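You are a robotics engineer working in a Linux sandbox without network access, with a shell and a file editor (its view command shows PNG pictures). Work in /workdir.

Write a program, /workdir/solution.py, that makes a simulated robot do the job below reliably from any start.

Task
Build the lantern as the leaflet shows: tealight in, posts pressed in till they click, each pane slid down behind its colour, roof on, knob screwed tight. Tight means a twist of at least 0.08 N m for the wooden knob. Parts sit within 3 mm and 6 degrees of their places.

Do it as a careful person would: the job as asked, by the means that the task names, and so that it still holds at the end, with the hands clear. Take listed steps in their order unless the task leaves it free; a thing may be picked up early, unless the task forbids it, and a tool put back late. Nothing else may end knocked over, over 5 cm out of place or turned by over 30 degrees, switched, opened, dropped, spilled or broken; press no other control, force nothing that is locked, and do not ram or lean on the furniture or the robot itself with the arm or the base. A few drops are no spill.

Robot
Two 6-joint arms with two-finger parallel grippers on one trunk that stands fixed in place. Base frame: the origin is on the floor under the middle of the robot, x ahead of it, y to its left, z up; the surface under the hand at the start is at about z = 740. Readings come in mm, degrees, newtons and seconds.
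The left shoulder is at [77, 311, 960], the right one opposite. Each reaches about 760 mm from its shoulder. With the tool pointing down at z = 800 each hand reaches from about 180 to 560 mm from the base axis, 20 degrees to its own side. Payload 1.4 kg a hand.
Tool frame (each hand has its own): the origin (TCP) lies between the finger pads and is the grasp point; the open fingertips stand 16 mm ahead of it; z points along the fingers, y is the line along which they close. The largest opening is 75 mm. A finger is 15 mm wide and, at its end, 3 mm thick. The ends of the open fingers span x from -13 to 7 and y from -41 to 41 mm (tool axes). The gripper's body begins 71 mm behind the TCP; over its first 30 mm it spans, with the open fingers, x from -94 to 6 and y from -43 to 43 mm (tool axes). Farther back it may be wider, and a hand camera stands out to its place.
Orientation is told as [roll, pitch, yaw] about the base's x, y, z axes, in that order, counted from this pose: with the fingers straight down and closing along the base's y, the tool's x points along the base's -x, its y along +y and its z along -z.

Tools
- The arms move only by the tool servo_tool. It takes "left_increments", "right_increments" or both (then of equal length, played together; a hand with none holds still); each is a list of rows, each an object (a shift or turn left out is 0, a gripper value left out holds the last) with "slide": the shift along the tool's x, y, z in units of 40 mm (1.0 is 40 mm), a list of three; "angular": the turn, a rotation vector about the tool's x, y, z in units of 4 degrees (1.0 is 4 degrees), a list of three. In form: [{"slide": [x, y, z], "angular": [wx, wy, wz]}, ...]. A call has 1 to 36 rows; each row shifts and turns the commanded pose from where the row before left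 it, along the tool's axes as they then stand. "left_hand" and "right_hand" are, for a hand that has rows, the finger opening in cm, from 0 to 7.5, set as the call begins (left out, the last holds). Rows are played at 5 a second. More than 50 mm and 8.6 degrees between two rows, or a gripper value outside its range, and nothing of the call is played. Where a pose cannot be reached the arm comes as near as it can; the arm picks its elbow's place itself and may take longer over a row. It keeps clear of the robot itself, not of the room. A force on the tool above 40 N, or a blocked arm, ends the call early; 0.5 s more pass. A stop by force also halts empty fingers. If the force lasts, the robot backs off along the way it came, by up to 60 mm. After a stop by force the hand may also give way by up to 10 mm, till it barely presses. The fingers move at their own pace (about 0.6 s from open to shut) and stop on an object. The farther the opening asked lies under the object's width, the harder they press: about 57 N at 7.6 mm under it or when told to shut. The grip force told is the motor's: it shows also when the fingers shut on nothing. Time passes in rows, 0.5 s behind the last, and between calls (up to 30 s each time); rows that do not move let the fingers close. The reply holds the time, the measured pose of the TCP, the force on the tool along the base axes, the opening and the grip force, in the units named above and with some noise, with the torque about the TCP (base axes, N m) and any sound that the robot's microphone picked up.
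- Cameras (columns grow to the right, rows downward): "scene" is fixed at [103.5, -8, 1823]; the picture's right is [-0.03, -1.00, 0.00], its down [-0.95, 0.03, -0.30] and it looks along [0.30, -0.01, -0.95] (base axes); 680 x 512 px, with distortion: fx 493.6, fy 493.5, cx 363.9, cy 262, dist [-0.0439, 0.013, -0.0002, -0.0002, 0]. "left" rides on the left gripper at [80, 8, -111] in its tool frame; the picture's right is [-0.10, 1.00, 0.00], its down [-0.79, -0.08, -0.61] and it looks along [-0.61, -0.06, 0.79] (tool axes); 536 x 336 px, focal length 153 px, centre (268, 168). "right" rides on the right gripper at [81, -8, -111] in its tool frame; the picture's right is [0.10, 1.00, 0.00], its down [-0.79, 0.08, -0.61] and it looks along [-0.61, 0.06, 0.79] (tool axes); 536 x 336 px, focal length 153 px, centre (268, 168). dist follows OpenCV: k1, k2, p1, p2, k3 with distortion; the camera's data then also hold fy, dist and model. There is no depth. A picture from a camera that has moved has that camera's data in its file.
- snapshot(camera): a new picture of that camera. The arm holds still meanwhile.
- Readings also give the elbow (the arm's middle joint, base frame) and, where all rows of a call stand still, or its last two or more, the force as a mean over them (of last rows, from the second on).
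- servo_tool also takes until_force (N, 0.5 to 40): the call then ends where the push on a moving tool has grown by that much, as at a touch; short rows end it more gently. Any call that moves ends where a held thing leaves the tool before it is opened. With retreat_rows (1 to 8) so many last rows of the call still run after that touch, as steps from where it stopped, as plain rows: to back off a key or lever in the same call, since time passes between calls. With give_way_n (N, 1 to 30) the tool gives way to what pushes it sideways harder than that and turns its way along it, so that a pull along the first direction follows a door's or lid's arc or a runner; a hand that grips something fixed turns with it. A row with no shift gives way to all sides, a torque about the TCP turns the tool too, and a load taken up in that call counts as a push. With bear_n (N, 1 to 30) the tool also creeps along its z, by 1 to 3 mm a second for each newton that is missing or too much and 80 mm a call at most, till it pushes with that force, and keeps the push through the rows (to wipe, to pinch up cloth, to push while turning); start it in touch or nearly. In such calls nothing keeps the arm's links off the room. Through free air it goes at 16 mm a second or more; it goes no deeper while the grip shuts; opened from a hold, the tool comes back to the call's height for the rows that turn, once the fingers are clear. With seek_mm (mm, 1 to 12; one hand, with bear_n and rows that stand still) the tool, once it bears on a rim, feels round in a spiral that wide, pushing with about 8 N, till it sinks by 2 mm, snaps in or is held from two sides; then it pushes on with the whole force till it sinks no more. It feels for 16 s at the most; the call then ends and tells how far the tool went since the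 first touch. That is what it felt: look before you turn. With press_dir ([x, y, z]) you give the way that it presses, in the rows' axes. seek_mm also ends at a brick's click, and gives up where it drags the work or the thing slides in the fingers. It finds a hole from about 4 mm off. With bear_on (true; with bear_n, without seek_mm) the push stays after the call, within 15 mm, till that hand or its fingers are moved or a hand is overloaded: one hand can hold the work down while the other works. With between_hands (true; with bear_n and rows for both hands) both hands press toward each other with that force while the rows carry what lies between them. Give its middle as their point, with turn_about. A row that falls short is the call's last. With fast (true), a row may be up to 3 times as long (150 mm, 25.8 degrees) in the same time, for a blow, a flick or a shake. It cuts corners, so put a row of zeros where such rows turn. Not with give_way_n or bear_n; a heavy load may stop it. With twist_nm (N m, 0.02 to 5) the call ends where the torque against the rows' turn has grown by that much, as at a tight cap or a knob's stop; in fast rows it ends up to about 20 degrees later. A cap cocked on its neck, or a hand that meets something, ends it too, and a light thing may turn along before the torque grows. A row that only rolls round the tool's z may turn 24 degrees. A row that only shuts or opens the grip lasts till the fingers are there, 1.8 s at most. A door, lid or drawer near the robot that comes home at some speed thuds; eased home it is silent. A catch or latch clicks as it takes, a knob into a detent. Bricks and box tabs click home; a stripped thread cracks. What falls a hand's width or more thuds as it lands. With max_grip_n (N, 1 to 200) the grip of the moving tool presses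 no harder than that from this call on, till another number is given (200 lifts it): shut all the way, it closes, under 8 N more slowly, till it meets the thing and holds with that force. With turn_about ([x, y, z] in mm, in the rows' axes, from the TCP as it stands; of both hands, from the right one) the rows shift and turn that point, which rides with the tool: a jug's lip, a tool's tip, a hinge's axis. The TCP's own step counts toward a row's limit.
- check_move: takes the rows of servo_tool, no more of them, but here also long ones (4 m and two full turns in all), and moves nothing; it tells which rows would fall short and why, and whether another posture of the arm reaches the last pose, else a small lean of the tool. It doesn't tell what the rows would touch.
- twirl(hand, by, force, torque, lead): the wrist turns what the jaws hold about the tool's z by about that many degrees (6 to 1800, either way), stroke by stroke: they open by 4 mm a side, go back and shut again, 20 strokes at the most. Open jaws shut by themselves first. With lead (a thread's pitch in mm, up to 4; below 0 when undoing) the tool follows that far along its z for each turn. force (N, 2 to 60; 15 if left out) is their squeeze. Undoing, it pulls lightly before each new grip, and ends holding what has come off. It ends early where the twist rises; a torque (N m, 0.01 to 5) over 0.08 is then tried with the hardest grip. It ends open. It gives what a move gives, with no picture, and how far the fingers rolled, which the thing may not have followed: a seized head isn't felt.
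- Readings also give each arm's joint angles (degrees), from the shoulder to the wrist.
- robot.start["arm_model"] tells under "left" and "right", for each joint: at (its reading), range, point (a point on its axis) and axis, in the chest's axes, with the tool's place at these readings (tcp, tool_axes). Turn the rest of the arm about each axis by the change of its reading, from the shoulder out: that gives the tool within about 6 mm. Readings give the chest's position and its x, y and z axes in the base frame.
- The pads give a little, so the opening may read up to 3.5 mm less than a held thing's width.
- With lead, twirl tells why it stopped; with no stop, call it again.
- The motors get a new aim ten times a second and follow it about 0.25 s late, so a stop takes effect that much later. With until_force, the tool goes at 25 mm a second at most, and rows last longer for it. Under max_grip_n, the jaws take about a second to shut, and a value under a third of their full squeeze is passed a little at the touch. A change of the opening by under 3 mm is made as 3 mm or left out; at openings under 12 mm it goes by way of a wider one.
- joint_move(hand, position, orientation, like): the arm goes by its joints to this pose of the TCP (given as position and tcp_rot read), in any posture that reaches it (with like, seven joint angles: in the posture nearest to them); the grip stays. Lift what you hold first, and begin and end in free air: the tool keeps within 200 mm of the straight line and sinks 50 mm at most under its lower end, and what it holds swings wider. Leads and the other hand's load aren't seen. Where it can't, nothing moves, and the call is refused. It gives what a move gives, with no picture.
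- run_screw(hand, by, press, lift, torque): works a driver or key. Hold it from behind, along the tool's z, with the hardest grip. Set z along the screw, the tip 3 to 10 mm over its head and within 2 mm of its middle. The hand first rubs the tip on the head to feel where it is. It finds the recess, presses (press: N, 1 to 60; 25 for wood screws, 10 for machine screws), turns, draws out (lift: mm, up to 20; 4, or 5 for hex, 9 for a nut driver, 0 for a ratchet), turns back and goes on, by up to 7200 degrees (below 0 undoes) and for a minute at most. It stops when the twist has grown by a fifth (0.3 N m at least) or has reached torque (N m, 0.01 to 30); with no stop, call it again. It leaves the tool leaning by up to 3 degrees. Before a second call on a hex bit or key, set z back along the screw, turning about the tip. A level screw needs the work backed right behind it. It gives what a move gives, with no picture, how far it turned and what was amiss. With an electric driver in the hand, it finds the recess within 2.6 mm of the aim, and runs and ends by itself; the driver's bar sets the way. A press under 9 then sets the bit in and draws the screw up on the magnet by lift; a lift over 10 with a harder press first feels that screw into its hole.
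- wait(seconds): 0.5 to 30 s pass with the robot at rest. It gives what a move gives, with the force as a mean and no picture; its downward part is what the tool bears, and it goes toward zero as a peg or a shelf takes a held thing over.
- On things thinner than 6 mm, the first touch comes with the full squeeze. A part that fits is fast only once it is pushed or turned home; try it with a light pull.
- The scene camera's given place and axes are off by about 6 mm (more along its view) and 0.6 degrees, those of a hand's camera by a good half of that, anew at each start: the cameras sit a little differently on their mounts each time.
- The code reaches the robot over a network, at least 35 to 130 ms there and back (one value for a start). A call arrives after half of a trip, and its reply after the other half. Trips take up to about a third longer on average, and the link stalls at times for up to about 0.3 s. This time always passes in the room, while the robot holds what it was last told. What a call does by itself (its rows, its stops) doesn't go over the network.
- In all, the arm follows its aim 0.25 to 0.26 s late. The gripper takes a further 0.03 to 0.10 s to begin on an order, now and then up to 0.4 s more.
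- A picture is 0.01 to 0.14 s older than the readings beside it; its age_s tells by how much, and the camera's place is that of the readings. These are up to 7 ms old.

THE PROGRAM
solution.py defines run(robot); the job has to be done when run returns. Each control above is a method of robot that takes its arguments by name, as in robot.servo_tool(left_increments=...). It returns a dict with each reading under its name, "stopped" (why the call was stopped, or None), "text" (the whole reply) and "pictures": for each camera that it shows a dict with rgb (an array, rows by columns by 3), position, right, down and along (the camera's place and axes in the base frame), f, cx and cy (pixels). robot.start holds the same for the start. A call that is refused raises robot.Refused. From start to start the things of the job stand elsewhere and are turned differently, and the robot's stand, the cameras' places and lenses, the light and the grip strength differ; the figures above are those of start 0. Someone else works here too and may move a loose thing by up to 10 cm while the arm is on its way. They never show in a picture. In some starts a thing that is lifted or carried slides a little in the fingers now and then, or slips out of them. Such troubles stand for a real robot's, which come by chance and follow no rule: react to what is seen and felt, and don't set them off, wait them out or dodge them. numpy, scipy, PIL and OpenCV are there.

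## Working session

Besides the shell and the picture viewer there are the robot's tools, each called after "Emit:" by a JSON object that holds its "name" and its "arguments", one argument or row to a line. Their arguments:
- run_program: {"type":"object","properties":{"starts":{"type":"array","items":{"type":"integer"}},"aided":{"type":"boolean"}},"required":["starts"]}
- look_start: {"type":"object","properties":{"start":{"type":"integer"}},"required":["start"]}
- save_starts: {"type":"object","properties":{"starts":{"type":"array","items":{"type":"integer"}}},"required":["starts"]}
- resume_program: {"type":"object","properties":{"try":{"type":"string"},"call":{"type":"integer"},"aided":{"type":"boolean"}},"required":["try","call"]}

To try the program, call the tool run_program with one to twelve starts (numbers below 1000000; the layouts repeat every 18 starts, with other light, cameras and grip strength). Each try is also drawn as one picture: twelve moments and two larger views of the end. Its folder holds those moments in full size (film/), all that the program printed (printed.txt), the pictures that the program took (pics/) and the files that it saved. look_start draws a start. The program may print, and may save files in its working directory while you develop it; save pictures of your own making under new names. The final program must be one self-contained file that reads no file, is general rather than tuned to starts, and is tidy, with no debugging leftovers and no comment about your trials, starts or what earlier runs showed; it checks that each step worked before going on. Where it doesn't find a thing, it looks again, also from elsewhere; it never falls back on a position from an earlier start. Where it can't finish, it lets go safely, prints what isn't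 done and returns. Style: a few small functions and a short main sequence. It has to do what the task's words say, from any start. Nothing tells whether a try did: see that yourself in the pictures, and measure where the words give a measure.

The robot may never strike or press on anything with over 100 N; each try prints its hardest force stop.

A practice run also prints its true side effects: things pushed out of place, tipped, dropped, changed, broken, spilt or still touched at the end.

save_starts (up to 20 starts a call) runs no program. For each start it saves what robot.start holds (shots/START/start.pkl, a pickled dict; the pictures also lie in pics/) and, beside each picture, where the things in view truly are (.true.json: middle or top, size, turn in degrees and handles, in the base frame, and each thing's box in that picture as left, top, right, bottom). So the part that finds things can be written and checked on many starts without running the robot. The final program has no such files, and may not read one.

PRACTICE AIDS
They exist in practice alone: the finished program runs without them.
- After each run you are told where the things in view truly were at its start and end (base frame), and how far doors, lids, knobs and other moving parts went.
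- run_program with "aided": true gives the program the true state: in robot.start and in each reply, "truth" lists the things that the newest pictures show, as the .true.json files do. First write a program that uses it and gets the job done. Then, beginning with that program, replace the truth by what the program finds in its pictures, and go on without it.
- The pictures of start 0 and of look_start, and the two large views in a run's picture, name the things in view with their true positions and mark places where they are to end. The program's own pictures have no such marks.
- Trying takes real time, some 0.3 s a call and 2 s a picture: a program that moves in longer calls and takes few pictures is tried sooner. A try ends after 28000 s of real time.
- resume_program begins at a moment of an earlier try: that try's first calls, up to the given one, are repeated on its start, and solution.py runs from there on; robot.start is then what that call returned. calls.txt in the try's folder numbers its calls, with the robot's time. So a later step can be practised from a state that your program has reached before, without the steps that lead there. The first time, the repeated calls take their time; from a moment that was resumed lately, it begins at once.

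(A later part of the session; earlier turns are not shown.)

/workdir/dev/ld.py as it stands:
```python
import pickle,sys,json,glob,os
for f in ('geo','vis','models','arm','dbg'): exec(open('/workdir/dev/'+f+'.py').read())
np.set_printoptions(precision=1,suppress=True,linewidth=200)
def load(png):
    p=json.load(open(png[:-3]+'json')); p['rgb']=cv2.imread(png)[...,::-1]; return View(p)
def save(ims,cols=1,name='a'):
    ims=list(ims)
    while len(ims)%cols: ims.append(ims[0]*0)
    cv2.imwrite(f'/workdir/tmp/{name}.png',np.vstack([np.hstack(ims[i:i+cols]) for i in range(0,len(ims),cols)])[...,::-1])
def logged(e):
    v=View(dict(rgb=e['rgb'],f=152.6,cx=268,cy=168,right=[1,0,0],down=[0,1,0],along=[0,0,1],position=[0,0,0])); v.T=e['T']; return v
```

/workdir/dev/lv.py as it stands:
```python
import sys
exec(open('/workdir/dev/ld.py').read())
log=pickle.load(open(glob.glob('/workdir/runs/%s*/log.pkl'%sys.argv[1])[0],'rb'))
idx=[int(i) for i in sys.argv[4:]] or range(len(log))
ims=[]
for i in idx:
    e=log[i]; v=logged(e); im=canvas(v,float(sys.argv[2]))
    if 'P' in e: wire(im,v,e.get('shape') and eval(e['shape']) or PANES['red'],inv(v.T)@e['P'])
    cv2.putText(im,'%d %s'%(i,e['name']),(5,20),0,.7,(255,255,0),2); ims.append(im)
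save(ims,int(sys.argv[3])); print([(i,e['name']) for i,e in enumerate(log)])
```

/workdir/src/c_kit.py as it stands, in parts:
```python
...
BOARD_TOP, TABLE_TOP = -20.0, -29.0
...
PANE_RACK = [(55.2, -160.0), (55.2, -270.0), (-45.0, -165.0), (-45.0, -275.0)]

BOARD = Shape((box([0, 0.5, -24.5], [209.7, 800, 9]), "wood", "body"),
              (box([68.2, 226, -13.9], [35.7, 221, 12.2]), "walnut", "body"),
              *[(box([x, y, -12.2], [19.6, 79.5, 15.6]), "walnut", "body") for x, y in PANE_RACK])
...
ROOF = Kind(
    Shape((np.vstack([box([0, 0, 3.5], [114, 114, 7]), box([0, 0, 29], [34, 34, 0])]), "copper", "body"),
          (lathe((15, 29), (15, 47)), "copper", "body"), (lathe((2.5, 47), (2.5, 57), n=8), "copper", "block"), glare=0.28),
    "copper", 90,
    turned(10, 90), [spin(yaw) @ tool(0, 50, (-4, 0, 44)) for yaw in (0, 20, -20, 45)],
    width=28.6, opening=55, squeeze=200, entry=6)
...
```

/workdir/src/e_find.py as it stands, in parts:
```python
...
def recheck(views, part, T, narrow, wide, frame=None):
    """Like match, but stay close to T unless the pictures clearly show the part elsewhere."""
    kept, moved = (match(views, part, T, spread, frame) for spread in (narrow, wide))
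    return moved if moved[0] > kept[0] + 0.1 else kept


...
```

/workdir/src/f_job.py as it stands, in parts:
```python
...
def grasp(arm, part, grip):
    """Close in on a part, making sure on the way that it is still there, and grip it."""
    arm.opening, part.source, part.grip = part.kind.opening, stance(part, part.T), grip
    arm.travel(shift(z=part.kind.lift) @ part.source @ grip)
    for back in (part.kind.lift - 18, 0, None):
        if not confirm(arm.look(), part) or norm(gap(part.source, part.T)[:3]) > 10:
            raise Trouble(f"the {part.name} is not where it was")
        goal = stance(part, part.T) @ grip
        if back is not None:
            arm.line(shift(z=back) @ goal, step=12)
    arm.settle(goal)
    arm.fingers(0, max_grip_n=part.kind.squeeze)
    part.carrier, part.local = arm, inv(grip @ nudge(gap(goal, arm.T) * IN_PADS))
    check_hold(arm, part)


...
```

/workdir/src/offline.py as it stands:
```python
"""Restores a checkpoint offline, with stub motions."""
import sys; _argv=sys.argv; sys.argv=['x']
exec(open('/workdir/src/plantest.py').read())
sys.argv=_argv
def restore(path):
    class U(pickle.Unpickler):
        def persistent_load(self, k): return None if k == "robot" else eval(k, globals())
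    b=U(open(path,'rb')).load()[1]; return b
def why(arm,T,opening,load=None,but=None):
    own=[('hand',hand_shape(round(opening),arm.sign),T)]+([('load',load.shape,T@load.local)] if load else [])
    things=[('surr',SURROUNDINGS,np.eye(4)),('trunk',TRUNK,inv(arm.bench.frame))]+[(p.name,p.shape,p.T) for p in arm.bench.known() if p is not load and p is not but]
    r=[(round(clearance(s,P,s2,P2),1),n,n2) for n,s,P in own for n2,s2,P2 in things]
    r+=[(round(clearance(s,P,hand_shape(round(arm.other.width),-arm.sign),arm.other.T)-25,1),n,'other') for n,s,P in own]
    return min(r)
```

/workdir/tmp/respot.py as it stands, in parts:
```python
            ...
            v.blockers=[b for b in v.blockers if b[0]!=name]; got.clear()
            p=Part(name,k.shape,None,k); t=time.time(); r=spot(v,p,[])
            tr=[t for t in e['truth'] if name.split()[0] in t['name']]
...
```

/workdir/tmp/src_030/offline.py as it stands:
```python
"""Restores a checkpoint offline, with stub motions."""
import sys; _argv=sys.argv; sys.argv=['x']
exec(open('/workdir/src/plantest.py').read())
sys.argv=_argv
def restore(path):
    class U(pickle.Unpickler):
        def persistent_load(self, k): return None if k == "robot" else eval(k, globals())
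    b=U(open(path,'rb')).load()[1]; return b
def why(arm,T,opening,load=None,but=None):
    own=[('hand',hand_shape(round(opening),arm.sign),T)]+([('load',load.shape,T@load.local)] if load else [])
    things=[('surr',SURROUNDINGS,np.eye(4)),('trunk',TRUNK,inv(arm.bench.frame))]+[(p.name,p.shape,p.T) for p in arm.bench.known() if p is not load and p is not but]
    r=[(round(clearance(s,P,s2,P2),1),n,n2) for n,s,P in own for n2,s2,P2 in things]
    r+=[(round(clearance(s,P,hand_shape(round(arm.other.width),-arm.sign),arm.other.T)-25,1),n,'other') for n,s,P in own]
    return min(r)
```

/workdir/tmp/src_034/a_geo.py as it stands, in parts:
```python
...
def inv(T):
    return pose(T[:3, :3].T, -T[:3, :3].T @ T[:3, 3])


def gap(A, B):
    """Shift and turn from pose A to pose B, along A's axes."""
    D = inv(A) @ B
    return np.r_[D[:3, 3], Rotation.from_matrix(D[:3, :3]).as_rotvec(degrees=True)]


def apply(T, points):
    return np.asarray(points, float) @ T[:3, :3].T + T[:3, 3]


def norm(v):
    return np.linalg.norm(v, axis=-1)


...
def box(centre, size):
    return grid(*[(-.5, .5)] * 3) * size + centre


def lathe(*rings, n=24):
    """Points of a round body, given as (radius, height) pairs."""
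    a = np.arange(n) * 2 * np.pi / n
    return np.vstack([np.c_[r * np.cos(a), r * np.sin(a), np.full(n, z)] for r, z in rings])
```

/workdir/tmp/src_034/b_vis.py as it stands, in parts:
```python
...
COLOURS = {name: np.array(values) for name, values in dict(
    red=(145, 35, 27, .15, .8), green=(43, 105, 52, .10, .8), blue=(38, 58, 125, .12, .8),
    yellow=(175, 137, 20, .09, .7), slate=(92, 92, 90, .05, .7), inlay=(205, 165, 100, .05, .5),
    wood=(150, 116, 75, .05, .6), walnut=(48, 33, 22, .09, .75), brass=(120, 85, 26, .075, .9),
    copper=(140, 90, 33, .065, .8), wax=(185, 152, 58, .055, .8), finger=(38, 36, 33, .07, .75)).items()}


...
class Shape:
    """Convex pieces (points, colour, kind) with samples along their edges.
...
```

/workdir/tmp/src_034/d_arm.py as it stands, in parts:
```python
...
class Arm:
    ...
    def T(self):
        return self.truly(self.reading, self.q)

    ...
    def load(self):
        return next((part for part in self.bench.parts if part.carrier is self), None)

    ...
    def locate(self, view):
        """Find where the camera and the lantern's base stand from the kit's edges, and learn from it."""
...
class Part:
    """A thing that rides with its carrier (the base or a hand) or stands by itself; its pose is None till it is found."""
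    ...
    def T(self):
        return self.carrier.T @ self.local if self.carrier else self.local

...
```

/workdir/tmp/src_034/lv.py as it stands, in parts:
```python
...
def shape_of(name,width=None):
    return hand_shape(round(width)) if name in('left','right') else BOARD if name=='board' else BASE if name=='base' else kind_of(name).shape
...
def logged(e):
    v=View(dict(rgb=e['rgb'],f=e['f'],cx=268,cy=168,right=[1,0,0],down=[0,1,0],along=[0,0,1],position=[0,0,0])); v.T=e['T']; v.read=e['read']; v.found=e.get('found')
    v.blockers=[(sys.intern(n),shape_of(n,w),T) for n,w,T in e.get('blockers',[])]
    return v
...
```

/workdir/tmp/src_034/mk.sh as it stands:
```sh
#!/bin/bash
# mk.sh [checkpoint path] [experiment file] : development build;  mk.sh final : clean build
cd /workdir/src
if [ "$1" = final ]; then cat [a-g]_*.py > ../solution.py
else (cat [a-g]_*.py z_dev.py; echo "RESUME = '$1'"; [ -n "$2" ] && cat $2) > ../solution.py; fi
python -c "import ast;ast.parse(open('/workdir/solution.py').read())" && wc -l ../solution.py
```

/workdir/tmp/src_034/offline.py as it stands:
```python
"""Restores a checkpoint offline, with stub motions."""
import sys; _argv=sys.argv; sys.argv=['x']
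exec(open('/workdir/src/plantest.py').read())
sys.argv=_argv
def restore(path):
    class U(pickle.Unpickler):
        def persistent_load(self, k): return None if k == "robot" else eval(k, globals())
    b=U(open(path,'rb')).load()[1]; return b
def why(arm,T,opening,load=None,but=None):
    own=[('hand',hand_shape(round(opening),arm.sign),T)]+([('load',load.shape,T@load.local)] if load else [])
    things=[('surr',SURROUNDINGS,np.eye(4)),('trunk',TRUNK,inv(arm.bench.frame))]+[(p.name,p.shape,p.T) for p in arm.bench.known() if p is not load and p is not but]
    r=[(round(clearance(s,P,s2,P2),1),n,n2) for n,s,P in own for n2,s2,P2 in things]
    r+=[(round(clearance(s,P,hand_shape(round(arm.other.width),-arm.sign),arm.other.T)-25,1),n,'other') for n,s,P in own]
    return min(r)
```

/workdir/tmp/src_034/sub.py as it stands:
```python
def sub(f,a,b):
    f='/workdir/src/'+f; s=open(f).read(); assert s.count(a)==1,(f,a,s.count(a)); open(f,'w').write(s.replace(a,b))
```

```bash
cd /workdir; grep -n "FAKED" -A22 runs/035_start41/printed.txt | cut -c1-170; sed -n 1,60p runs/035_start42/printed.txt | cut -c1-190; python src/lv.py 035_start42 1.5 2 10 11 12 13
```

```text
39:[37 44s] FAKED base
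40-[37 44s]     swing lack 1.33 2 [  55.8 -123.4   41.8]
41-[37 44s]     swing lack 1.33 3 [  66.7 -313.    49.2]
42-[37 44s]     swing lack 1.34 3 [  68.7 -313.2   63.1]
43-[37 44s]     swing lack 1.32 3 [  51.  -312.4   49.5]
44-[37 44s]     swing lack 1.31 3 [  53.3 -312.6   69.6]
45-[37 44s]     swing lack 1.36 3 [  59.  -191.9   86.9]
46-[37 44s]     swing lack 1.31 3 [ -42.3 -136.9   89. ]
47-[37 44s]     swing lack 1.34 3 [  55.4 -192.    69.9]
48-[37 44s]     swing lack 1.24 3 [  74.9 -313.7   84. ]
49-[37 44s]     swing lack 0.37 4 [  72.6 -331.   108.5]
50-[38 47s]     swing r [ 102.9 -316.6  163.2] yaw -74 lean 6 lag [ 0.9 -1.2 -1.7]
51-[39 50s]     swing r [  56.3 -121.5  180.2] yaw -28 lean 14 lag [ 0.5  1.9 -1.6]
52-[40 52s]     swing r [-18.9  40.5  57.6] yaw 12 lean 24 lag [0.9 0.8 4.4]
53-[41 52s]     look r 16 0.27 jump [0. 0. 0. 0. 0. 0.] base [-15.2  40.8  12.1]
54-[42 52s]     look l 17 0.30 jump [0. 0. 0. 0. 0. 0.] base [-15.2  40.8  12.1]
55-[42 52s]      base? 0.04 [-12.2  41.7  11.9]
56-[42 52s]      base? 0.71 [ 1.9  0.  -0.3]
57-[42 52s]      base? 0.69 [-2.5  4.  -0.3]
58-[42 52s]      base? 0.70 [-2.5  3.9 -0.4]
59-[42 52s]      watch tealight [16, 17] 0.65 (0.65 0.64) moved [-0.6  0.1 -0.5  0.  -0.1 -0. ] | est [-14.2  41.7  43. ] true [-17.  41.  41.] tilt 0
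60-[44 55s]     look r 18 0.72 jump [ 1.9 -0.3  2.2  0.3  0.3 -0.4] base [ 0.1  0.4 -0.1]
61-[45 55s]     look l 19 0.75 jump [-0.9  0.4  0.3 -0.1 -0.3 -0.2] base [-0.1  0.4 -0. ]
[1 2s]     swing r [ 378.8 -220.4  949.3] yaw 30 lean 25 lag [-1.2 -0.4 -0.7]
[3 4s]     swing l [378.3 220.6 949.2] yaw -30 lean 25 lag [-1.7  0.6 -0.8]
[5 7s]     swing r [ 400.2 -129.2  950.5] yaw 11 lean 25 lag [0.2 0.8 0.5]
[7 8s]     swing l [399.5 129.6 950.2] yaw -11 lean 25 lag [-0.5 -0.4  0.2]
[8 8s] fingers right True [0.7 1.8 2.2]
[8 8s] fingers left True [-0.5  2.9  2.4]
[9 11s]     swing l [-99.5 150.2 218.7] yaw -25 lean 10 lag [ 0.5  0.2 -1.3]
[10 11s]     look l 4 0.82 jump [ 37.1 -15.3 -10.8  -3.9  -4.8  -0.2] base [-1.3 -0.6 -0.3]
[11 13s]     swing l [-41.8 140.7 171. ] yaw -50 lean 34 lag [-1.5  0.4  1.2]
[12 13s]     look l 5 0.80 jump [ 1.8 -0.7  1.3  0.7  0.8 -0.3] base [-0.6  0.  -0.3]
[13 16s]     swing l [-69.5 199.  188.6] yaw 9 lean 30 lag [ 0.6 -1.2 -1.4]
[14 16s]     look l 6 0.79 jump [-1.9  0.9  0.8  0.5  0.3 -0.2] base [-0.1  0.1 -0.2]
[15 17s]     swing r [ -99.3 -150.1  220.4] yaw 24 lean 10 lag [ 0.7 -0.1  0.4]
[16 17s]     look r 7 0.80 jump [25.7  8.4  1.1  1.4  5.4 -1.8] base [-0.3  0.5 -0.1]
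[17 20s]     swing r [ -40.7 -140.1  169.8] yaw 50 lean 35 lag [-0.6 -0.2 -0.3]
[18 20s]     look r 8 0.75 jump [-4.   4.2  3.5 -1.4  0.7  0.3] base [-0.   0.4  0. ]
[19 23s]     swing r [ -68.9 -199.4  190.3] yaw -9 lean 30 lag [1.1 0.4 0.3]
[20 23s]     look r 9 0.83 jump [-0.   0.1  1.2 -0.2  0.3 -0.2] base [0.1 0.6 0.1]
[21 26s]     swing l [-70.8 190.4 198.7] yaw -65 lean 56 lag [-0.5  0.1 -1.2]
[21 26s] ===== tealight 0
[22 28s]     swing r [ -31.9 -342.2  119.1] yaw -0 lean 10 lag [ 1.5 -0.7  2.6]
[23 28s]     look r 10 0.82 jump [ 0.3 -0.4 -1.4  0.  -0.2  0.2] base [0.1 0.6 0.1]
[23 28s]    spot tealight 10 True [  86.3 -469.4  -29.3   -0.1   -0.1   -0.1] [85.5 46.  14. ]
[24 30s]     swing r [  88.2 -466.5   23.6] yaw -0 lean 25 lag [-0.4  0.6  1.4]
[25 30s]     look r 11 0.62 jump [ 2.5  0.2  0.4 -0.1 -0.   0. ] base [0.1 0.6 0.1]
[25 30s]    spot tealight 11 True [  86.  -469.3  -28.8   -0.3    0.3   -0. ] [91.9 91.9  3.2  1.2  0.4]
[25 30s]   plan tealight 4.3 yaw 40 lean 25 -> yaw 0 lean 25 cpu 4
[26 33s]     swing r [  83.8 -472.8   31.8] yaw 40 lean 25 lag [ 1.3 -0.5  1.6]
[27 33s]     look r 12 0.57 jump [ 3.9 -5.4 -0.8 -0.3 -0.2  0. ] base [0.1 0.5 0. ]
[27 33s]      confirm tealight [12] 0.83 (0.31 0.83) moved [ 0.2 -8.7 -1.4  1.5 -1.1  0.2] | est [  86.3 -477.9  -23. ] true [  85. -468.  -22.] tilt 0
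[29 35s]     look r 13 0.52 jump [ 1.  -1.2  0.2 -0.  -0.   0. ] base [0.1 0.5 0.1]
[29 35s]      confirm tealight [13] 0.81 (0.81 0.80) moved [ 0.9 -0.9 -0.7  0.5  0.3  0.4] | est [  87.2 -478.8  -23.7] true [  85. -468.  -22.] tilt 0
[31 36s]     look r 14 0.47 jump [ 1.  -0.8  0.  -0.  -0.   0. ] base [0.1 0.4 0.1]
[31 36s]      confirm tealight [14] 0.77 (0.77 0.76) moved [ 0.  -0.3 -0.7 -0.2 -0.  -0.2] | est [  87.3 -479.1  -24.4] true [  85. -468.  -22.] tilt 0
the tealight is not where it was; trying again
[34 40s]     swing r [  44.3 -480.6  111.8] yaw 0 lean 10 lag [ 0.5 -0.  -0.4]
[35 40s]     look r 15 0.67 jump [ 1.  -0.4  0.8 -0.   0.1 -0.1] base [-0.1  0.5 -0. ]
[35 40s]    spot tealight 15 True [  86.1 -471.9  -28.8   -0.8   -0.1   40. ] [88.2 88.3 88.3  1.1  1.7  0. ]
[36 43s]     swing r [  86.7 -471.    21.8] yaw 0 lean 24 lag [-1.5 -1.6 -0.9]
[37 43s]     look r 16 0.55 jump [-0.1 -0.3  0.6  0.1 -0.  -0. ] base [-0.1  0.5 -0. ]
[37 43s]    spot tealight 16 True [  85.5 -469.2  -28.5   -0.7    0.6   40.4] [89.9 89.6  2.   0.8  0.9]
[37 43s]   plan tealight 4.2 yaw 60 lean 24 -> yaw -0 lean 25 cpu 6
[38 46s]     swing r [  83.9 -473.9   32.6] yaw 60 lean 24 lag [ 0.6 -0.8  1.9]
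[39 46s]     look r 17 0.79 jump [ 0.8  1.  -1.2 -0.1 -0.1 -0.1] base [-0.1  0.5  0. ]
[39 46s]      confirm tealight [17] 0.78 (0.32 0.78) moved [ 1.4 -9.6 -1.6  0.5  1.8 -0.8] | est [  87.  -478.8  -22.8] true [  85. -468.  -22.] tilt 0
[41 48s]     look r 18 0.75 jump [ 1.9  0.1  0.   0.1  0.  -0.1] base [-0.1  0.4  0. ]
[41 48s]      confirm tealight [18] 0.82 (0.82 0.85) moved [ 0.8 -0.5 -1.3  0.6 -0.6 -0.3] | est [  87.9 -479.3  -24.1] true [  85. -468.  -22.] tilt 0
the tealight is not where it was; trying again
[44 53s]     swing r [  44.1 -480.4  111.6] yaw 0 lean 10 lag [-0.3  0.4 -1. ]
[45 53s]     look r 19 0.73 jump [ 0.5  0.2  0.6 -0.2  0.1 -0.1] base [-0.2  0.4 -0.1]
[45 53s]    spot tealight 19 True [  86.4 -471.9  -28.3   -0.3   -0.1   60.5] [88.1 88.3 88.2  1.5  2.8  0. ]
[46 56s]     swing r [  87.5 -470.9   21.6] yaw 0 lean 25 lag [-1.  -1.4 -1.6]
[47 56s]     look r 20 0.54 jump [ 0.2 -0.1  0.3  0.  -0.  -0. ] base [-0.2  0.4 -0.1]
[47 56s]    spot tealight 20 True [  85.3 -469.3  -28.1   -0.4    0.7   61.8] [91.  90.3  2.7  1.3  0.7]
[47 56s]   plan tealight 4.2 yaw 42 lean 24 -> yaw -0 lean 25 cpu 7
[48 59s]     swing r [  82.7 -473.3   32.5] yaw 42 lean 24 lag [ 0.9 -1.1  1.5]
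[49 59s]     look r 21 0.56 jump [-0.6  0.4 -0.2  0.   0.1 -0. ] base [-0.   0.1 -0.2]
[49 59s]      confirm tealight [21] 0.79 (0.17 0.79) moved [ -0.7 -10.   -0.9   0.4   0.7  -0. ] | est [  84.7 -479.2  -21.8] true [  85. -468.  -22.] tilt 0
the tealight is not where it was; trying again
[52 63s]     swing r [  43.1 -481.2  116.4] yaw 0 lean 11 lag [ 1.8 -0.5  1.8]
```

View /workdir/tmp/a.png

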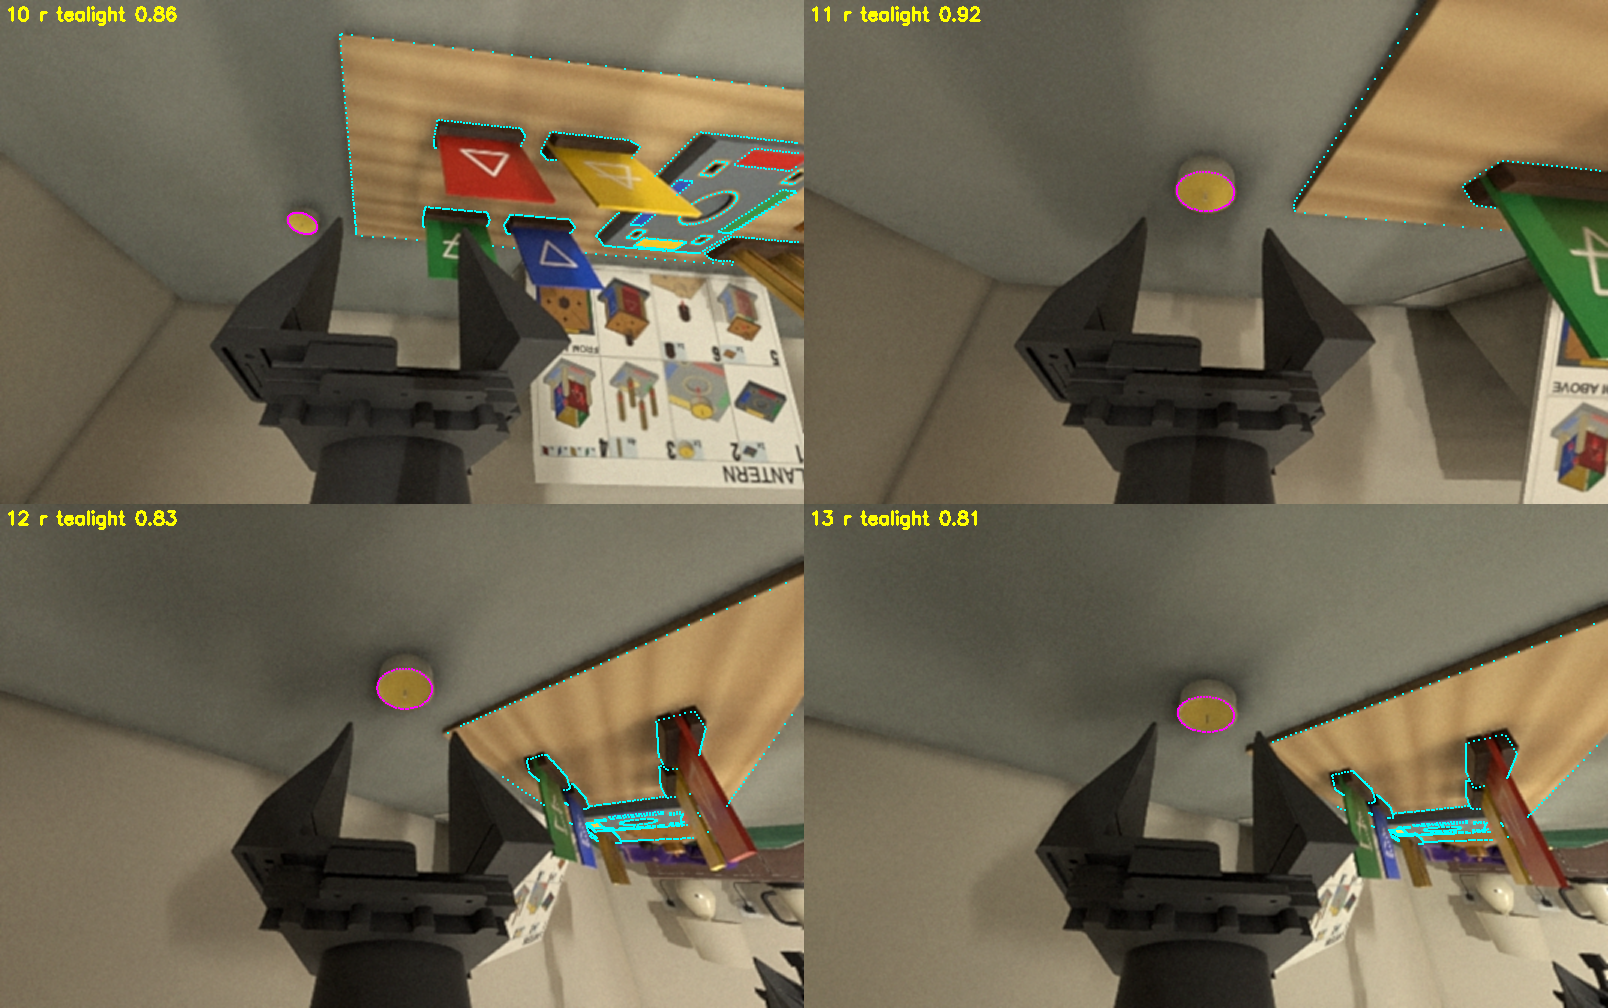

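```bash
cd /workdir; cat > src/replay.py <<'EOF'
"""replay.py VARIANT RUN... : locates the logged views anew and compares the fitted parts with the truth"""
import sys,re,os; variant,runs=sys.argv[1],sys.argv[2:]
exec(open('/workdir/src/offline.py').read())
if variant!='-': exec(open(variant).read())
LAST=int(os.environ.get('LAST',999)); allE=[]
for d in sorted(sum([glob.glob('/workdir/runs/%s*'%r) for r in runs],[])):
    L=pickle.load(open(d+'/log.pkl','rb')); b=restore(sorted(glob.glob(d+'/cp_*.pkl'),key=lambda f:int(f.split('_')[-1][:-4]))[0])
    b.board.shape=BOARD; b.base.shape=BASE
    b0=[np.array(t['centre'])-[57,-160,29] for t in L[8]['truth']+L[9]['truth']+L[10]['truth'] if t['name']=='blue glass pane'][0]
    old,new,fo,fn=[],[],[],[]; worst=(0,)
    for i,e in enumerate(L[:LAST]):
        if i<10 or 'blockers' not in e: continue
        arm=getattr(b,e['side']); arm.q,arm.reading=e['q'],e['reading']; v=logged(e)
        bl=[({'board':b.board,'base':b.base}.get(n,n),s,T) for n,s,T in v.blockers]
        def furnish(view,camera):
            view.T=camera; view.blockers=[(o,s,inv(camera)@o.T if not isinstance(o,str) else T) for o,s,T in bl]
        arm.furnish=furnish; arm.locate(v); fo.append(e['found']); fn.append(v.found)
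        ms=[m for m in e['marks'] if m['name']!='base']
        if ms and (m:=max(ms,key=lambda m:m['found']))['found']>.55:
            mid=apply(m['T'],shape_of(m['name']).middle); tr=[np.array(t['centre'])-b0 for t in e['truth'] if m['name'].split()[0] in t['name'] and 'centre' in t]
            if not tr: continue
            t=min(tr,key=lambda t:norm(t-mid))
            if norm(t-mid)<20:
                old.append(mid-t); new.append(apply(v.T@inv(e['T']),mid)-t); worst=max(worst,(round(norm(new[-1]),1),i,m['name']))
    old,new=norm(np.array(old)),norm(np.array(new)); allE.append((old.mean(),new.mean(),old.max(),new.max()))
    print(d[-11:],'mean %.2f -> %.2f max %.1f -> %.1f'%allE[-1],'found %.2f -> %.2f, low %d -> %d'%(np.mean(fo),np.mean(fn),(np.array(fo)<.45).sum(),(np.array(fn)<.45).sum()),worst,flush=True)
print(np.mean(allE,0).round(2).tolist())
EOF
cat > tmp/v1.py <<'EOF'
COLOURS['shade']=np.array((110,85,55,.06,1.1))
BOARD = Shape((box([0, 0.5, -24.5], [209.7, 800, 9]), "shade", "body"),(box([0, 0.5, -20], [209.7, 800, 0]), "wood", "patch"),
              (box([68.2, 226, -13.9], [35.7, 221, 12.2]), "walnut", "body"),
              *[(box([x, y, -12.2], [19.6, 79.5, 15.6]), "walnut", "body") for x, y in PANE_RACK])
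EOF
cat > tmp/v2.py <<'EOF'
COLOURS['shade']=np.array((110,85,55,.06,1.1))
BOARD = Shape((box([0, 0.5, -24.5], [209.7, 800, 9]), "shade", "body"),
              (box([68.2, 226, -13.9], [35.7, 221, 12.2]), "walnut", "body"),
              *[(box([x, y, -12.2], [19.6, 79.5, 15.6]), "walnut", "body") for x, y in PANE_RACK])
EOF
export OMP_NUM_THREADS=1 OPENBLAS_NUM_THREADS=1; (LAST=22 python src/replay.py tmp/v1.py 035 034 031 > tmp/p1.txt 2>&1 &  LAST=22 python src/replay.py tmp/v2.py 035 034 031 > tmp/p2.txt 2>&1; wait); cat tmp/p1.txt; cut -c12- tmp/p2.txt
```

```text
031_start20 mean 1.21 -> 1.14 max 3.2 -> 3.1 found 0.78 -> 0.82, low 0 -> 0 (np.float64(3.1), 15, 'tealight')
031_start24 mean 6.45 -> 2.02 max 12.3 -> 3.3 found 0.66 -> 0.72, low 0 -> 0 (np.float64(3.3), 21, 'tealight')
031_start25 mean 0.94 -> 0.87 max 1.6 -> 1.6 found 0.83 -> 0.85, low 0 -> 0 (np.float64(1.6), 14, 'tealight')
031_start26 mean 2.55 -> 1.65 max 5.3 -> 3.3 found 0.78 -> 0.80, low 0 -> 0 (np.float64(3.3), 15, 'tealight')
031_start27 mean 1.29 -> 1.40 max 2.4 -> 2.6 found 0.74 -> 0.79, low 0 -> 0 (np.float64(2.6), 18, 'tealight')
031_start29 mean 1.09 -> 0.89 max 2.5 -> 1.7 found 0.67 -> 0.73, low 0 -> 0 (np.float64(1.7), 14, 'tealight')
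031_start30 mean 3.95 -> 1.61 max 8.6 -> 3.1 found 0.75 -> 0.77, low 0 -> 0 (np.float64(3.1), 19, 'tealight')
031_start31 mean 1.03 -> 1.03 max 1.9 -> 1.8 found 0.82 -> 0.84, low 0 -> 0 (np.float64(1.8), 15, 'tealight')
034_start20 mean 1.68 -> 1.61 max 3.1 -> 3.2 found 0.79 -> 0.82, low 0 -> 0 (np.float64(3.2), 18, 'tealight')
034_start24 mean 4.40 -> 1.70 max 9.4 -> 2.5 found 0.71 -> 0.71, low 0 -> 0 (np.float64(2.5), 17, 'tealight')
034_start26 mean 1.12 -> 0.98 max 1.7 -> 1.5 found 0.76 -> 0.77, low 0 -> 0 (np.float64(1.5), 20, 'tealight')
034_start29 mean 1.31 -> 1.35 max 2.5 -> 2.4 found 0.68 -> 0.74, low 1 -> 0 (np.float64(2.4), 15, 'tealight')
034_start30 mean 3.93 -> 1.90 max 8.4 -> 3.2 found 0.75 -> 0.76, low 0 -> 0 (np.float64(3.2), 15, 'tealight')
034_start31 mean 1.31 -> 1.22 max 3.4 -> 3.5 found 0.77 -> 0.77, low 0 -> 0 (np.float64(3.5), 15, 'tealight')
034_start32 mean 1.57 -> 1.55 max 2.7 -> 2.8 found 0.83 -> 0.85, low 0 -> 0 (np.float64(2.8), 19, 'tealight')
034_start33 mean 2.15 -> 1.82 max 4.4 -> 3.3 found 0.78 -> 0.73, low 0 -> 0 (np.float64(3.3), 19, 'tealight')
034_start34 mean 1.07 -> 1.05 max 1.7 -> 1.6 found 0.81 -> 0.83, low 0 -> 0 (np.float64(1.6), 14, 'tealight')
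034_start35 mean 3.49 -> 3.50 max 9.4 -> 9.9 found 0.84 -> 0.84, low 0 -> 0 (np.float64(9.9), 10, 'tealight')
034_start37 mean 1.11 -> 1.18 max 2.5 -> 2.8 found 0.69 -> 0.77, low 0 -> 0 (np.float64(2.8), 14, 'tealight')
034_start40 mean 1.01 -> 1.03 max 1.7 -> 1.6 found 0.83 -> 0.85, low 0 -> 0 (np.float64(1.6), 18, 'tealight')
035_start41 mean 3.95 -> 4.14 max 9.9 -> 10.7 found 0.71 -> 0.81, low 2 -> 0 (np.float64(10.7), 10, 'tealight')
035_start42 mean 6.88 -> 1.88 max 12.6 -> 3.3 found 0.63 -> 0.74, low 0 -> 0 (np.float64(3.3), 18, 'tealight')
[2.43, 1.62, 5.05, 3.31]
 mean 1.21 -> 1.20 max 3.2 -> 3.2 found 0.78 -> 0.79, low 0 -> 0 (np.float64(3.2), 15, 'tealight')
 mean 6.45 -> 1.87 max 12.3 -> 3.1 found 0.66 -> 0.67, low 0 -> 0 (np.float64(3.1), 13, 'tealight')
 mean 0.94 -> 0.94 max 1.6 -> 1.6 found 0.83 -> 0.83, low 0 -> 0 (np.float64(1.6), 14, 'tealight')
 mean 2.55 -> 1.59 max 5.3 -> 2.9 found 0.78 -> 0.78, low 0 -> 0 (np.float64(2.9), 15, 'tealight')
 mean 1.29 -> 1.37 max 2.4 -> 2.4 found 0.74 -> 0.77, low 0 -> 0 (np.float64(2.4), 19, 'tealight')
 mean 1.09 -> 0.91 max 2.5 -> 2.0 found 0.67 -> 0.72, low 0 -> 0 (np.float64(2.0), 13, 'tealight')
 mean 3.95 -> 1.52 max 8.6 -> 3.1 found 0.75 -> 0.75, low 0 -> 0 (np.float64(3.1), 19, 'tealight')
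 mean 1.03 -> 1.03 max 1.9 -> 1.9 found 0.82 -> 0.82, low 0 -> 0 (np.float64(1.9), 15, 'tealight')
 mean 1.68 -> 1.69 max 3.1 -> 3.1 found 0.79 -> 0.79, low 0 -> 0 (np.float64(3.1), 19, 'tealight')
 mean 4.40 -> 1.81 max 9.4 -> 2.7 found 0.71 -> 0.68, low 0 -> 0 (np.float64(2.7), 12, 'tealight')
 mean 1.12 -> 1.12 max 1.7 -> 1.7 found 0.76 -> 0.76, low 0 -> 0 (np.float64(1.7), 21, 'tealight')
 mean 1.31 -> 1.33 max 2.5 -> 2.6 found 0.68 -> 0.73, low 1 -> 0 (np.float64(2.6), 15, 'tealight')
 mean 3.93 -> 1.71 max 8.4 -> 2.7 found 0.75 -> 0.73, low 0 -> 0 (np.float64(2.7), 19, 'tealight')
 mean 1.31 -> 1.32 max 3.4 -> 3.4 found 0.77 -> 0.77, low 0 -> 0 (np.float64(3.4), 15, 'tealight')
 mean 1.57 -> 1.57 max 2.7 -> 2.7 found 0.83 -> 0.84, low 0 -> 0 (np.float64(2.7), 19, 'tealight')
 mean 2.15 -> 1.88 max 4.4 -> 3.3 found 0.78 -> 0.76, low 0 -> 0 (np.float64(3.3), 15, 'tealight')
 mean 1.07 -> 1.08 max 1.7 -> 1.7 found 0.81 -> 0.81, low 0 -> 0 (np.float64(1.7), 14, 'tealight')
 mean 3.49 -> 3.48 max 9.4 -> 9.3 found 0.84 -> 0.83, low 0 -> 0 (np.float64(9.3), 10, 'tealight')
 mean 1.11 -> 1.07 max 2.5 -> 2.2 found 0.69 -> 0.74, low 0 -> 0 (np.float64(2.2), 14, 'tealight')
 mean 1.01 -> 1.01 max 1.7 -> 1.7 found 0.83 -> 0.83, low 0 -> 0 (np.float64(1.7), 19, 'tealight')
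 mean 3.95 -> 3.98 max 9.9 -> 9.9 found 0.71 -> 0.78, low 2 -> 0 (np.float64(9.9), 10, 'tealight')
 mean 6.88 -> 1.97 max 12.6 -> 3.4 found 0.63 -> 0.68, low 0 -> 0 (np.float64(3.4), 18, 'tealight')
, 5.05, 3.2]
```

```bash
cd /workdir; export OMP_NUM_THREADS=1 OPENBLAS_NUM_THREADS=1; (python src/replay.py tmp/v1.py 034 033 > tmp/p1.txt 2>&1 &  python src/replay.py tmp/v2.py 034 033 > tmp/p2.txt 2>&1; wait); paste <(sed 's/np.float64//' tmp/p1.txt) <(sed 's/np.float64//' tmp/p2.txt | awk '{print "|",$5,$9,$13,$17,$18,$19,$20}')
```

```text
033_start19 mean 1.59 -> 1.56 max 4.7 -> 4.7 found 0.74 -> 0.76, low 0 -> 0 ((4.7), 25, 'post')	| 1.56 4.7 0.75, 0 ((4.7), 25, 'post')
033_start21 mean 2.65 -> 1.49 max 10.5 -> 2.6 found 0.74 -> 0.77, low 0 -> 0 ((2.6), 19, 'tealight')	| 1.51 2.7 0.76, 0 ((2.7), 14, 'tealight')
033_start22 mean 1.42 -> 1.46 max 2.9 -> 3.0 found 0.73 -> 0.77, low 1 -> 0 ((3.0), 16, 'tealight')	| 1.43 2.9 0.75, 0 ((2.9), 17, 'tealight')
033_start27 mean 1.71 -> 1.26 max 6.0 -> 4.2 found 0.77 -> 0.79, low 0 -> 0 ((4.2), 24, 'post')	| 1.31 4.3 0.78, 0 ((4.3), 24, 'post')
034_start20 mean 1.82 -> 1.74 max 5.8 -> 5.7 found 0.78 -> 0.79, low 0 -> 0 ((5.7), 106, 'roof')	| 1.82 5.8 0.77, 0 ((5.8), 106, 'roof')
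034_start24 mean 2.04 -> 1.63 max 9.4 -> 4.3 found 0.74 -> 0.76, low 4 -> 4 ((4.3), 24, 'post')	| 1.69 4.3 0.74, 4 ((4.3), 24, 'post')
034_start26 mean 1.82 -> 1.57 max 4.7 -> 4.1 found 0.76 -> 0.78, low 0 -> 0 ((4.1), 110, 'roof')	| 1.70 4.2 0.76, 0 ((4.2), 110, 'roof')
034_start29 mean 1.39 -> 1.33 max 4.3 -> 4.3 found 0.76 -> 0.78, low 1 -> 0 ((4.3), 24, 'post')	| 1.39 4.3 0.76, 0 ((4.3), 24, 'post')
034_start30 mean 2.37 -> 1.90 max 8.7 -> 8.8 found 0.78 -> 0.80, low 0 -> 0 ((8.8), 106, 'roof')	| 2.10 8.7 0.78, 0 ((8.7), 106, 'roof')
034_start31 mean 1.64 -> 1.60 max 5.0 -> 4.9 found 0.77 -> 0.78, low 2 -> 2 ((4.9), 54, 'post')	| 1.66 5.0 0.77, 2 ((5.0), 107, 'roof')
034_start32 mean 1.45 -> 1.38 max 5.4 -> 5.4 found 0.76 -> 0.78, low 0 -> 0 ((5.4), 54, 'post')	| 1.44 5.4 0.76, 0 ((5.4), 54, 'post')
034_start33 mean 1.59 -> 1.43 max 4.7 -> 4.7 found 0.76 -> 0.77, low 0 -> 0 ((4.7), 22, 'post')	| 1.55 4.7 0.76, 0 ((4.7), 22, 'post')
034_start34 mean 1.46 -> 1.35 max 4.0 -> 3.9 found 0.76 -> 0.78, low 0 -> 0 ((3.9), 24, 'post')	| 1.47 4.0 0.76, 0 ((4.0), 24, 'post')
034_start35 mean 1.86 -> 1.75 max 9.4 -> 9.9 found 0.79 -> 0.81, low 0 -> 0 ((9.9), 10, 'tealight')	| 1.86 9.3 0.79, 0 ((9.3), 10, 'tealight')
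034_start37 mean 1.37 -> 1.29 max 4.4 -> 4.4 found 0.75 -> 0.77, low 0 -> 0 ((4.4), 44, 'post')	| 1.36 4.4 0.75, 0 ((4.4), 44, 'post')
034_start40 mean 1.97 -> 1.67 max 7.9 -> 4.6 found 0.74 -> 0.75, low 9 -> 9 ((4.6), 107, 'roof')	| 1.71 4.6 0.73, 9 ((4.6), 106, 'roof')
[1.76, 1.53, 6.12, 4.97]	|       
```

```bash
cd /workdir/src; cat > ../tmp/ed.py <<'EOF'
exec(open('/workdir/src/sub.py').read())
sub('b_vis.py', '''    wood=(150, 116, 75, .05, .6), walnut=(48, 33, 22, .09, .75), brass=(120, 85, 26, .075, .9),
    copper=(140, 90, 33, .065, .8), wax=(185, 152, 58, .055, .8), finger=(38, 36, 33, .07, .75)).items()}
''', '''    wood=(150, 116, 75, .05, .6), shaded_wood=(110, 85, 55, .06, 1.1), walnut=(48, 33, 22, .09, .75),
    brass=(120, 85, 26, .075, .9), copper=(140, 90, 33, .065, .8), wax=(185, 152, 58, .055, .8),
    finger=(38, 36, 33, .07, .75)).items()}
''')
sub('c_kit.py', '''BOARD = Shape((box([0, 0.5, -24.5], [209.7, 800, 9]), "wood", "body"),
''', '''BOARD = Shape((box([0, 0.5, -24.5], [209.7, 800, 9]), "shaded_wood", "body"),
              (box([0, 0.5, BOARD_TOP], [209.7, 800, 0]), "wood", "patch"),
''')
sub('f_job.py', "norm(gap(part.source, part.T)[:3]) > 10", "norm(gap(part.source, part.T)[:3]) > 18")
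EOF
python ../tmp/ed.py; cd ..; grep -n "===== roof" -A32 runs/034_start30/printed.txt | grep "roof\|sink" | cut -c1-170; CROP=110 python src/lv.py 034_start30 2.4 3 103 104 105 106 107 108
```

```text
414:[371 405s] ===== roof 9
417-[373 410s]    spot roof 102 True [-36.  220.6 -18.8  -0.3   0.    8.2] [76.2 76.2 73.  56.3 28.7 14.2]
420-[375 412s]    spot roof 103 True [-38.4 220.3 -17.8   1.2  -1.5   8.3] [74.8 74.8 75.  68.1 46.1 36.6 12.5]
421-[375 412s]   plan roof 1.0 yaw -82 lean 49 -> yaw -0 lean 50 cpu 38
426-[378 418s]      confirm roof [104] 0.45 (0.45 0.52) moved [ 2.9 -1.5 -1.2  0.4  0.9  0.1] | est [-36.2 218.2   9.5] true [-36. 220.   8.] tilt 0
428-[380 420s]      confirm roof [105] 0.61 (0.49 0.61) moved [ 0.4 -3.5 -1.3 -1.   0.4 -0.4] | est [-35.8 214.7   8.2] true [-36. 220.   8.] tilt 0
430-[382 421s]      confirm roof [106] 0.52 (0.52 0.61) moved [-0.6  0.5  0.2  0.6  0.2 -0.1] | est [-36.4 215.2   8.4] true [-36. 220.   8.] tilt 0
434-[386 426s]      watch roof [107] 0.66 (0.40 0.66) moved [ 3.1  0.1 -4.9 -0.1  0.6  0. ] | est [-39.9 222.7  40.7] true [-39. 221.  40.] tilt 1
```

View /workdir/tmp/a.png

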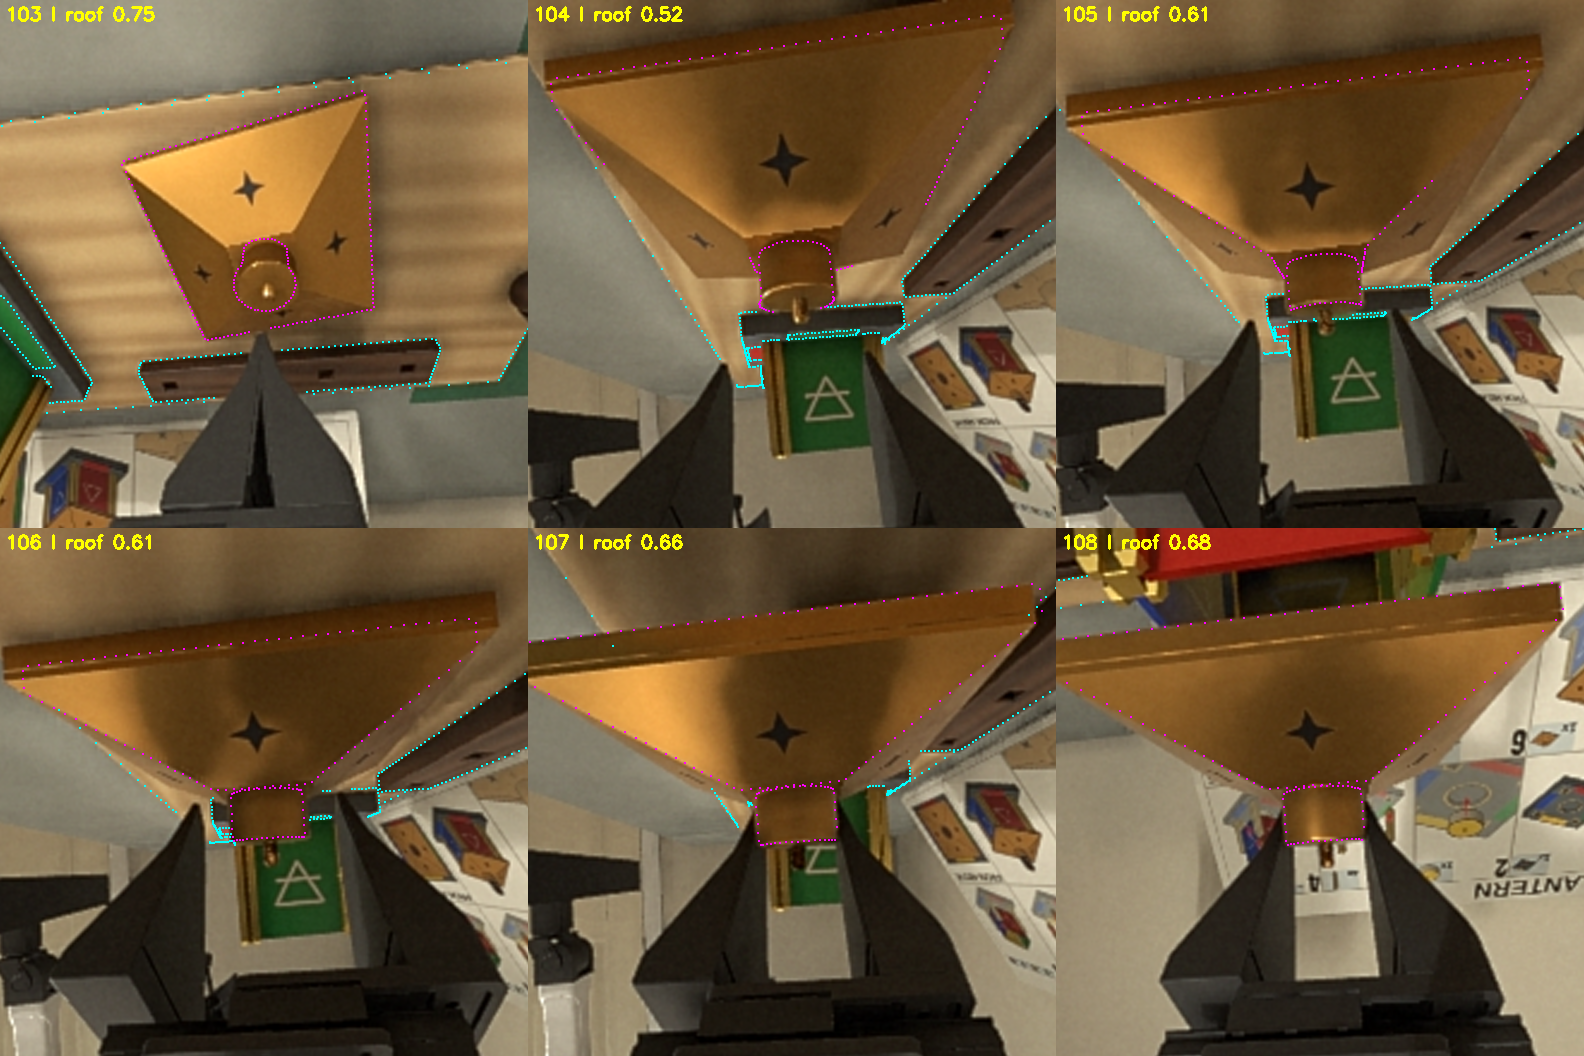

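```bash
cd /workdir; cat > tmp/roofs.py <<'EOF'
import sys; which=sys.argv[1]; sys.argv=['x']
exec(open('/workdir/src/lv.py').read())
body=[(np.vstack([box([0, 0, 3.5], [114, 114, 7]), box([0, 0, 29], [34, 34, 0])]), "copper", "body"),(lathe((15, 29), (15, 47)), "copper", "body"), (lathe((2.5, 47), (2.5, 57), n=8), "copper", "block")]
COLOURS['c2']=np.array((125,76,27,.085,.9))
def recol(b): return [(p,'c2',k) for p,c,k in b]
crease=[(box([0,0,7],[114,114,0]),'copper','patch')]
V=dict(a=dict(old=ROOF.shape,crease=Shape(*body,*crease,glare=.28)),b=dict(col=Shape(*recol(body),glare=.28),both=Shape(*recol(body),*crease,glare=.28)))[which]
R={k:[] for k in V}
for d in sorted(glob.glob('/workdir/runs/03[0-4]*')):
    L=pickle.load(open(d+'/log.pkl','rb')); done=set()
    b0=[np.array(t['centre'])-[57,-160,29] for t in L[8]['truth']+L[9]['truth']+L[10]['truth'] if t['name']=='blue glass pane'][0]
    for i,e in enumerate(L):
        ms=[m for m in e['marks'] if m['name']=='roof']
        if len(ms)!=2 or i in done: continue
        idx=[i]+([i+1] if i+1<len(L) and L[i+1]['marks'] and L[i+1]['marks'][0]['T0'] is ms[0]['T0'] else []); done|=set(idx)
        views=[logged(L[k]) for k in idx]
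        for v in views: v.blockers=[b for b in v.blockers if b[0]!='roof']
        tr=[t for t in e['truth'] if 'roof' in t['name']]
        if not tr: continue
        for k,s in V.items():
            p=Part('roof',s,ms[0]['T0']); f,T,_=recheck(views,p,ms[0]['T0'],ms[0]['spread'],ms[1]['spread'],ms[0]['frame'])
            err=apply(T,s.middle)+b0-tr[0]['centre']
            if norm(err)<20: R[k].append((f,norm(err),len(idx),ms[0]['frame'] is None))
for k,r in R.items():
    r=np.array(r)
    for name,sel in (('confirm',r[:,3]==1),('watch1',(r[:,3]==0)&(r[:,2]==1)),('watch2',r[:,2]==2)):
        print(k,name,sel.sum(),'found min %.2f mean %.2f'%(r[sel,0].min(),r[sel,0].mean()),'err mean %.2f'%r[sel,1].mean(),np.sort(r[sel,1])[-4:])
EOF
export OMP_NUM_THREADS=1 OPENBLAS_NUM_THREADS=1; (python tmp/roofs.py a > tmp/p1.txt 2>&1 &  python tmp/roofs.py b > tmp/p2.txt 2>&1; wait); cat tmp/p1.txt tmp/p2.txt
```

```text
old confirm 49 found min 0.50 mean 0.65 err mean 2.98 [4.8 5.2 5.8 8.7]
old watch1 14 found min 0.59 mean 0.68 err mean 3.35 [4.5 4.7 4.7 4.8]
old watch2 35 found min 0.60 mean 0.67 err mean 1.76 [2.4 2.4 2.6 2.8]
crease confirm 49 found min 0.48 mean 0.59 err mean 2.95 [4.8 5.2 5.4 5.6]
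crease watch1 14 found min 0.44 mean 0.56 err mean 3.20 [3.8 4.  4.1 4.6]
crease watch2 35 found min 0.42 mean 0.52 err mean 2.08 [2.8 2.9 3.  3. ]
col confirm 49 found min 0.51 mean 0.67 err mean 2.74 [4.1 4.7 5.  5.6]
col watch1 14 found min 0.60 mean 0.68 err mean 3.35 [4.  4.4 4.6 4.6]
col watch2 35 found min 0.61 mean 0.67 err mean 1.72 [2.3 2.3 2.5 2.7]
both confirm 49 found min 0.51 mean 0.60 err mean 2.96 [5.  5.  5.1 5.6]
both watch1 14 found min 0.44 mean 0.55 err mean 3.17 [3.8 3.9 3.9 4.5]
both watch2 35 found min 0.42 mean 0.53 err mean 2.04 [2.8 2.9 2.9 3. ]
```

```bash
cd /workdir/src; cat > ../tmp/ed.py <<'EOF'
exec(open('/workdir/src/sub.py').read())
sub('b_vis.py', "copper=(140, 90, 33, .065, .8)", "copper=(125, 76, 27, .085, .9)")
EOF
python ../tmp/ed.py; sed -i 's/spot(v,p,\[\])/spot(v,p,[],.4)/; s/if name==.post. or .pane. in name: continue/if name!="roof": continue/' ../tmp/respot.py; python ../tmp/respot.py 034 033 031 030 2>&1 | cut -c1-300; ./mk.sh
```

```text
('roof', 'close', 'good') 70 70 70 71 72 72 73 75 75 75 76 76 77
('roof', 'far', 'good') 69 70 72 73 74 75 75 76 77 77 77 78 78
1374 ../solution.py
```

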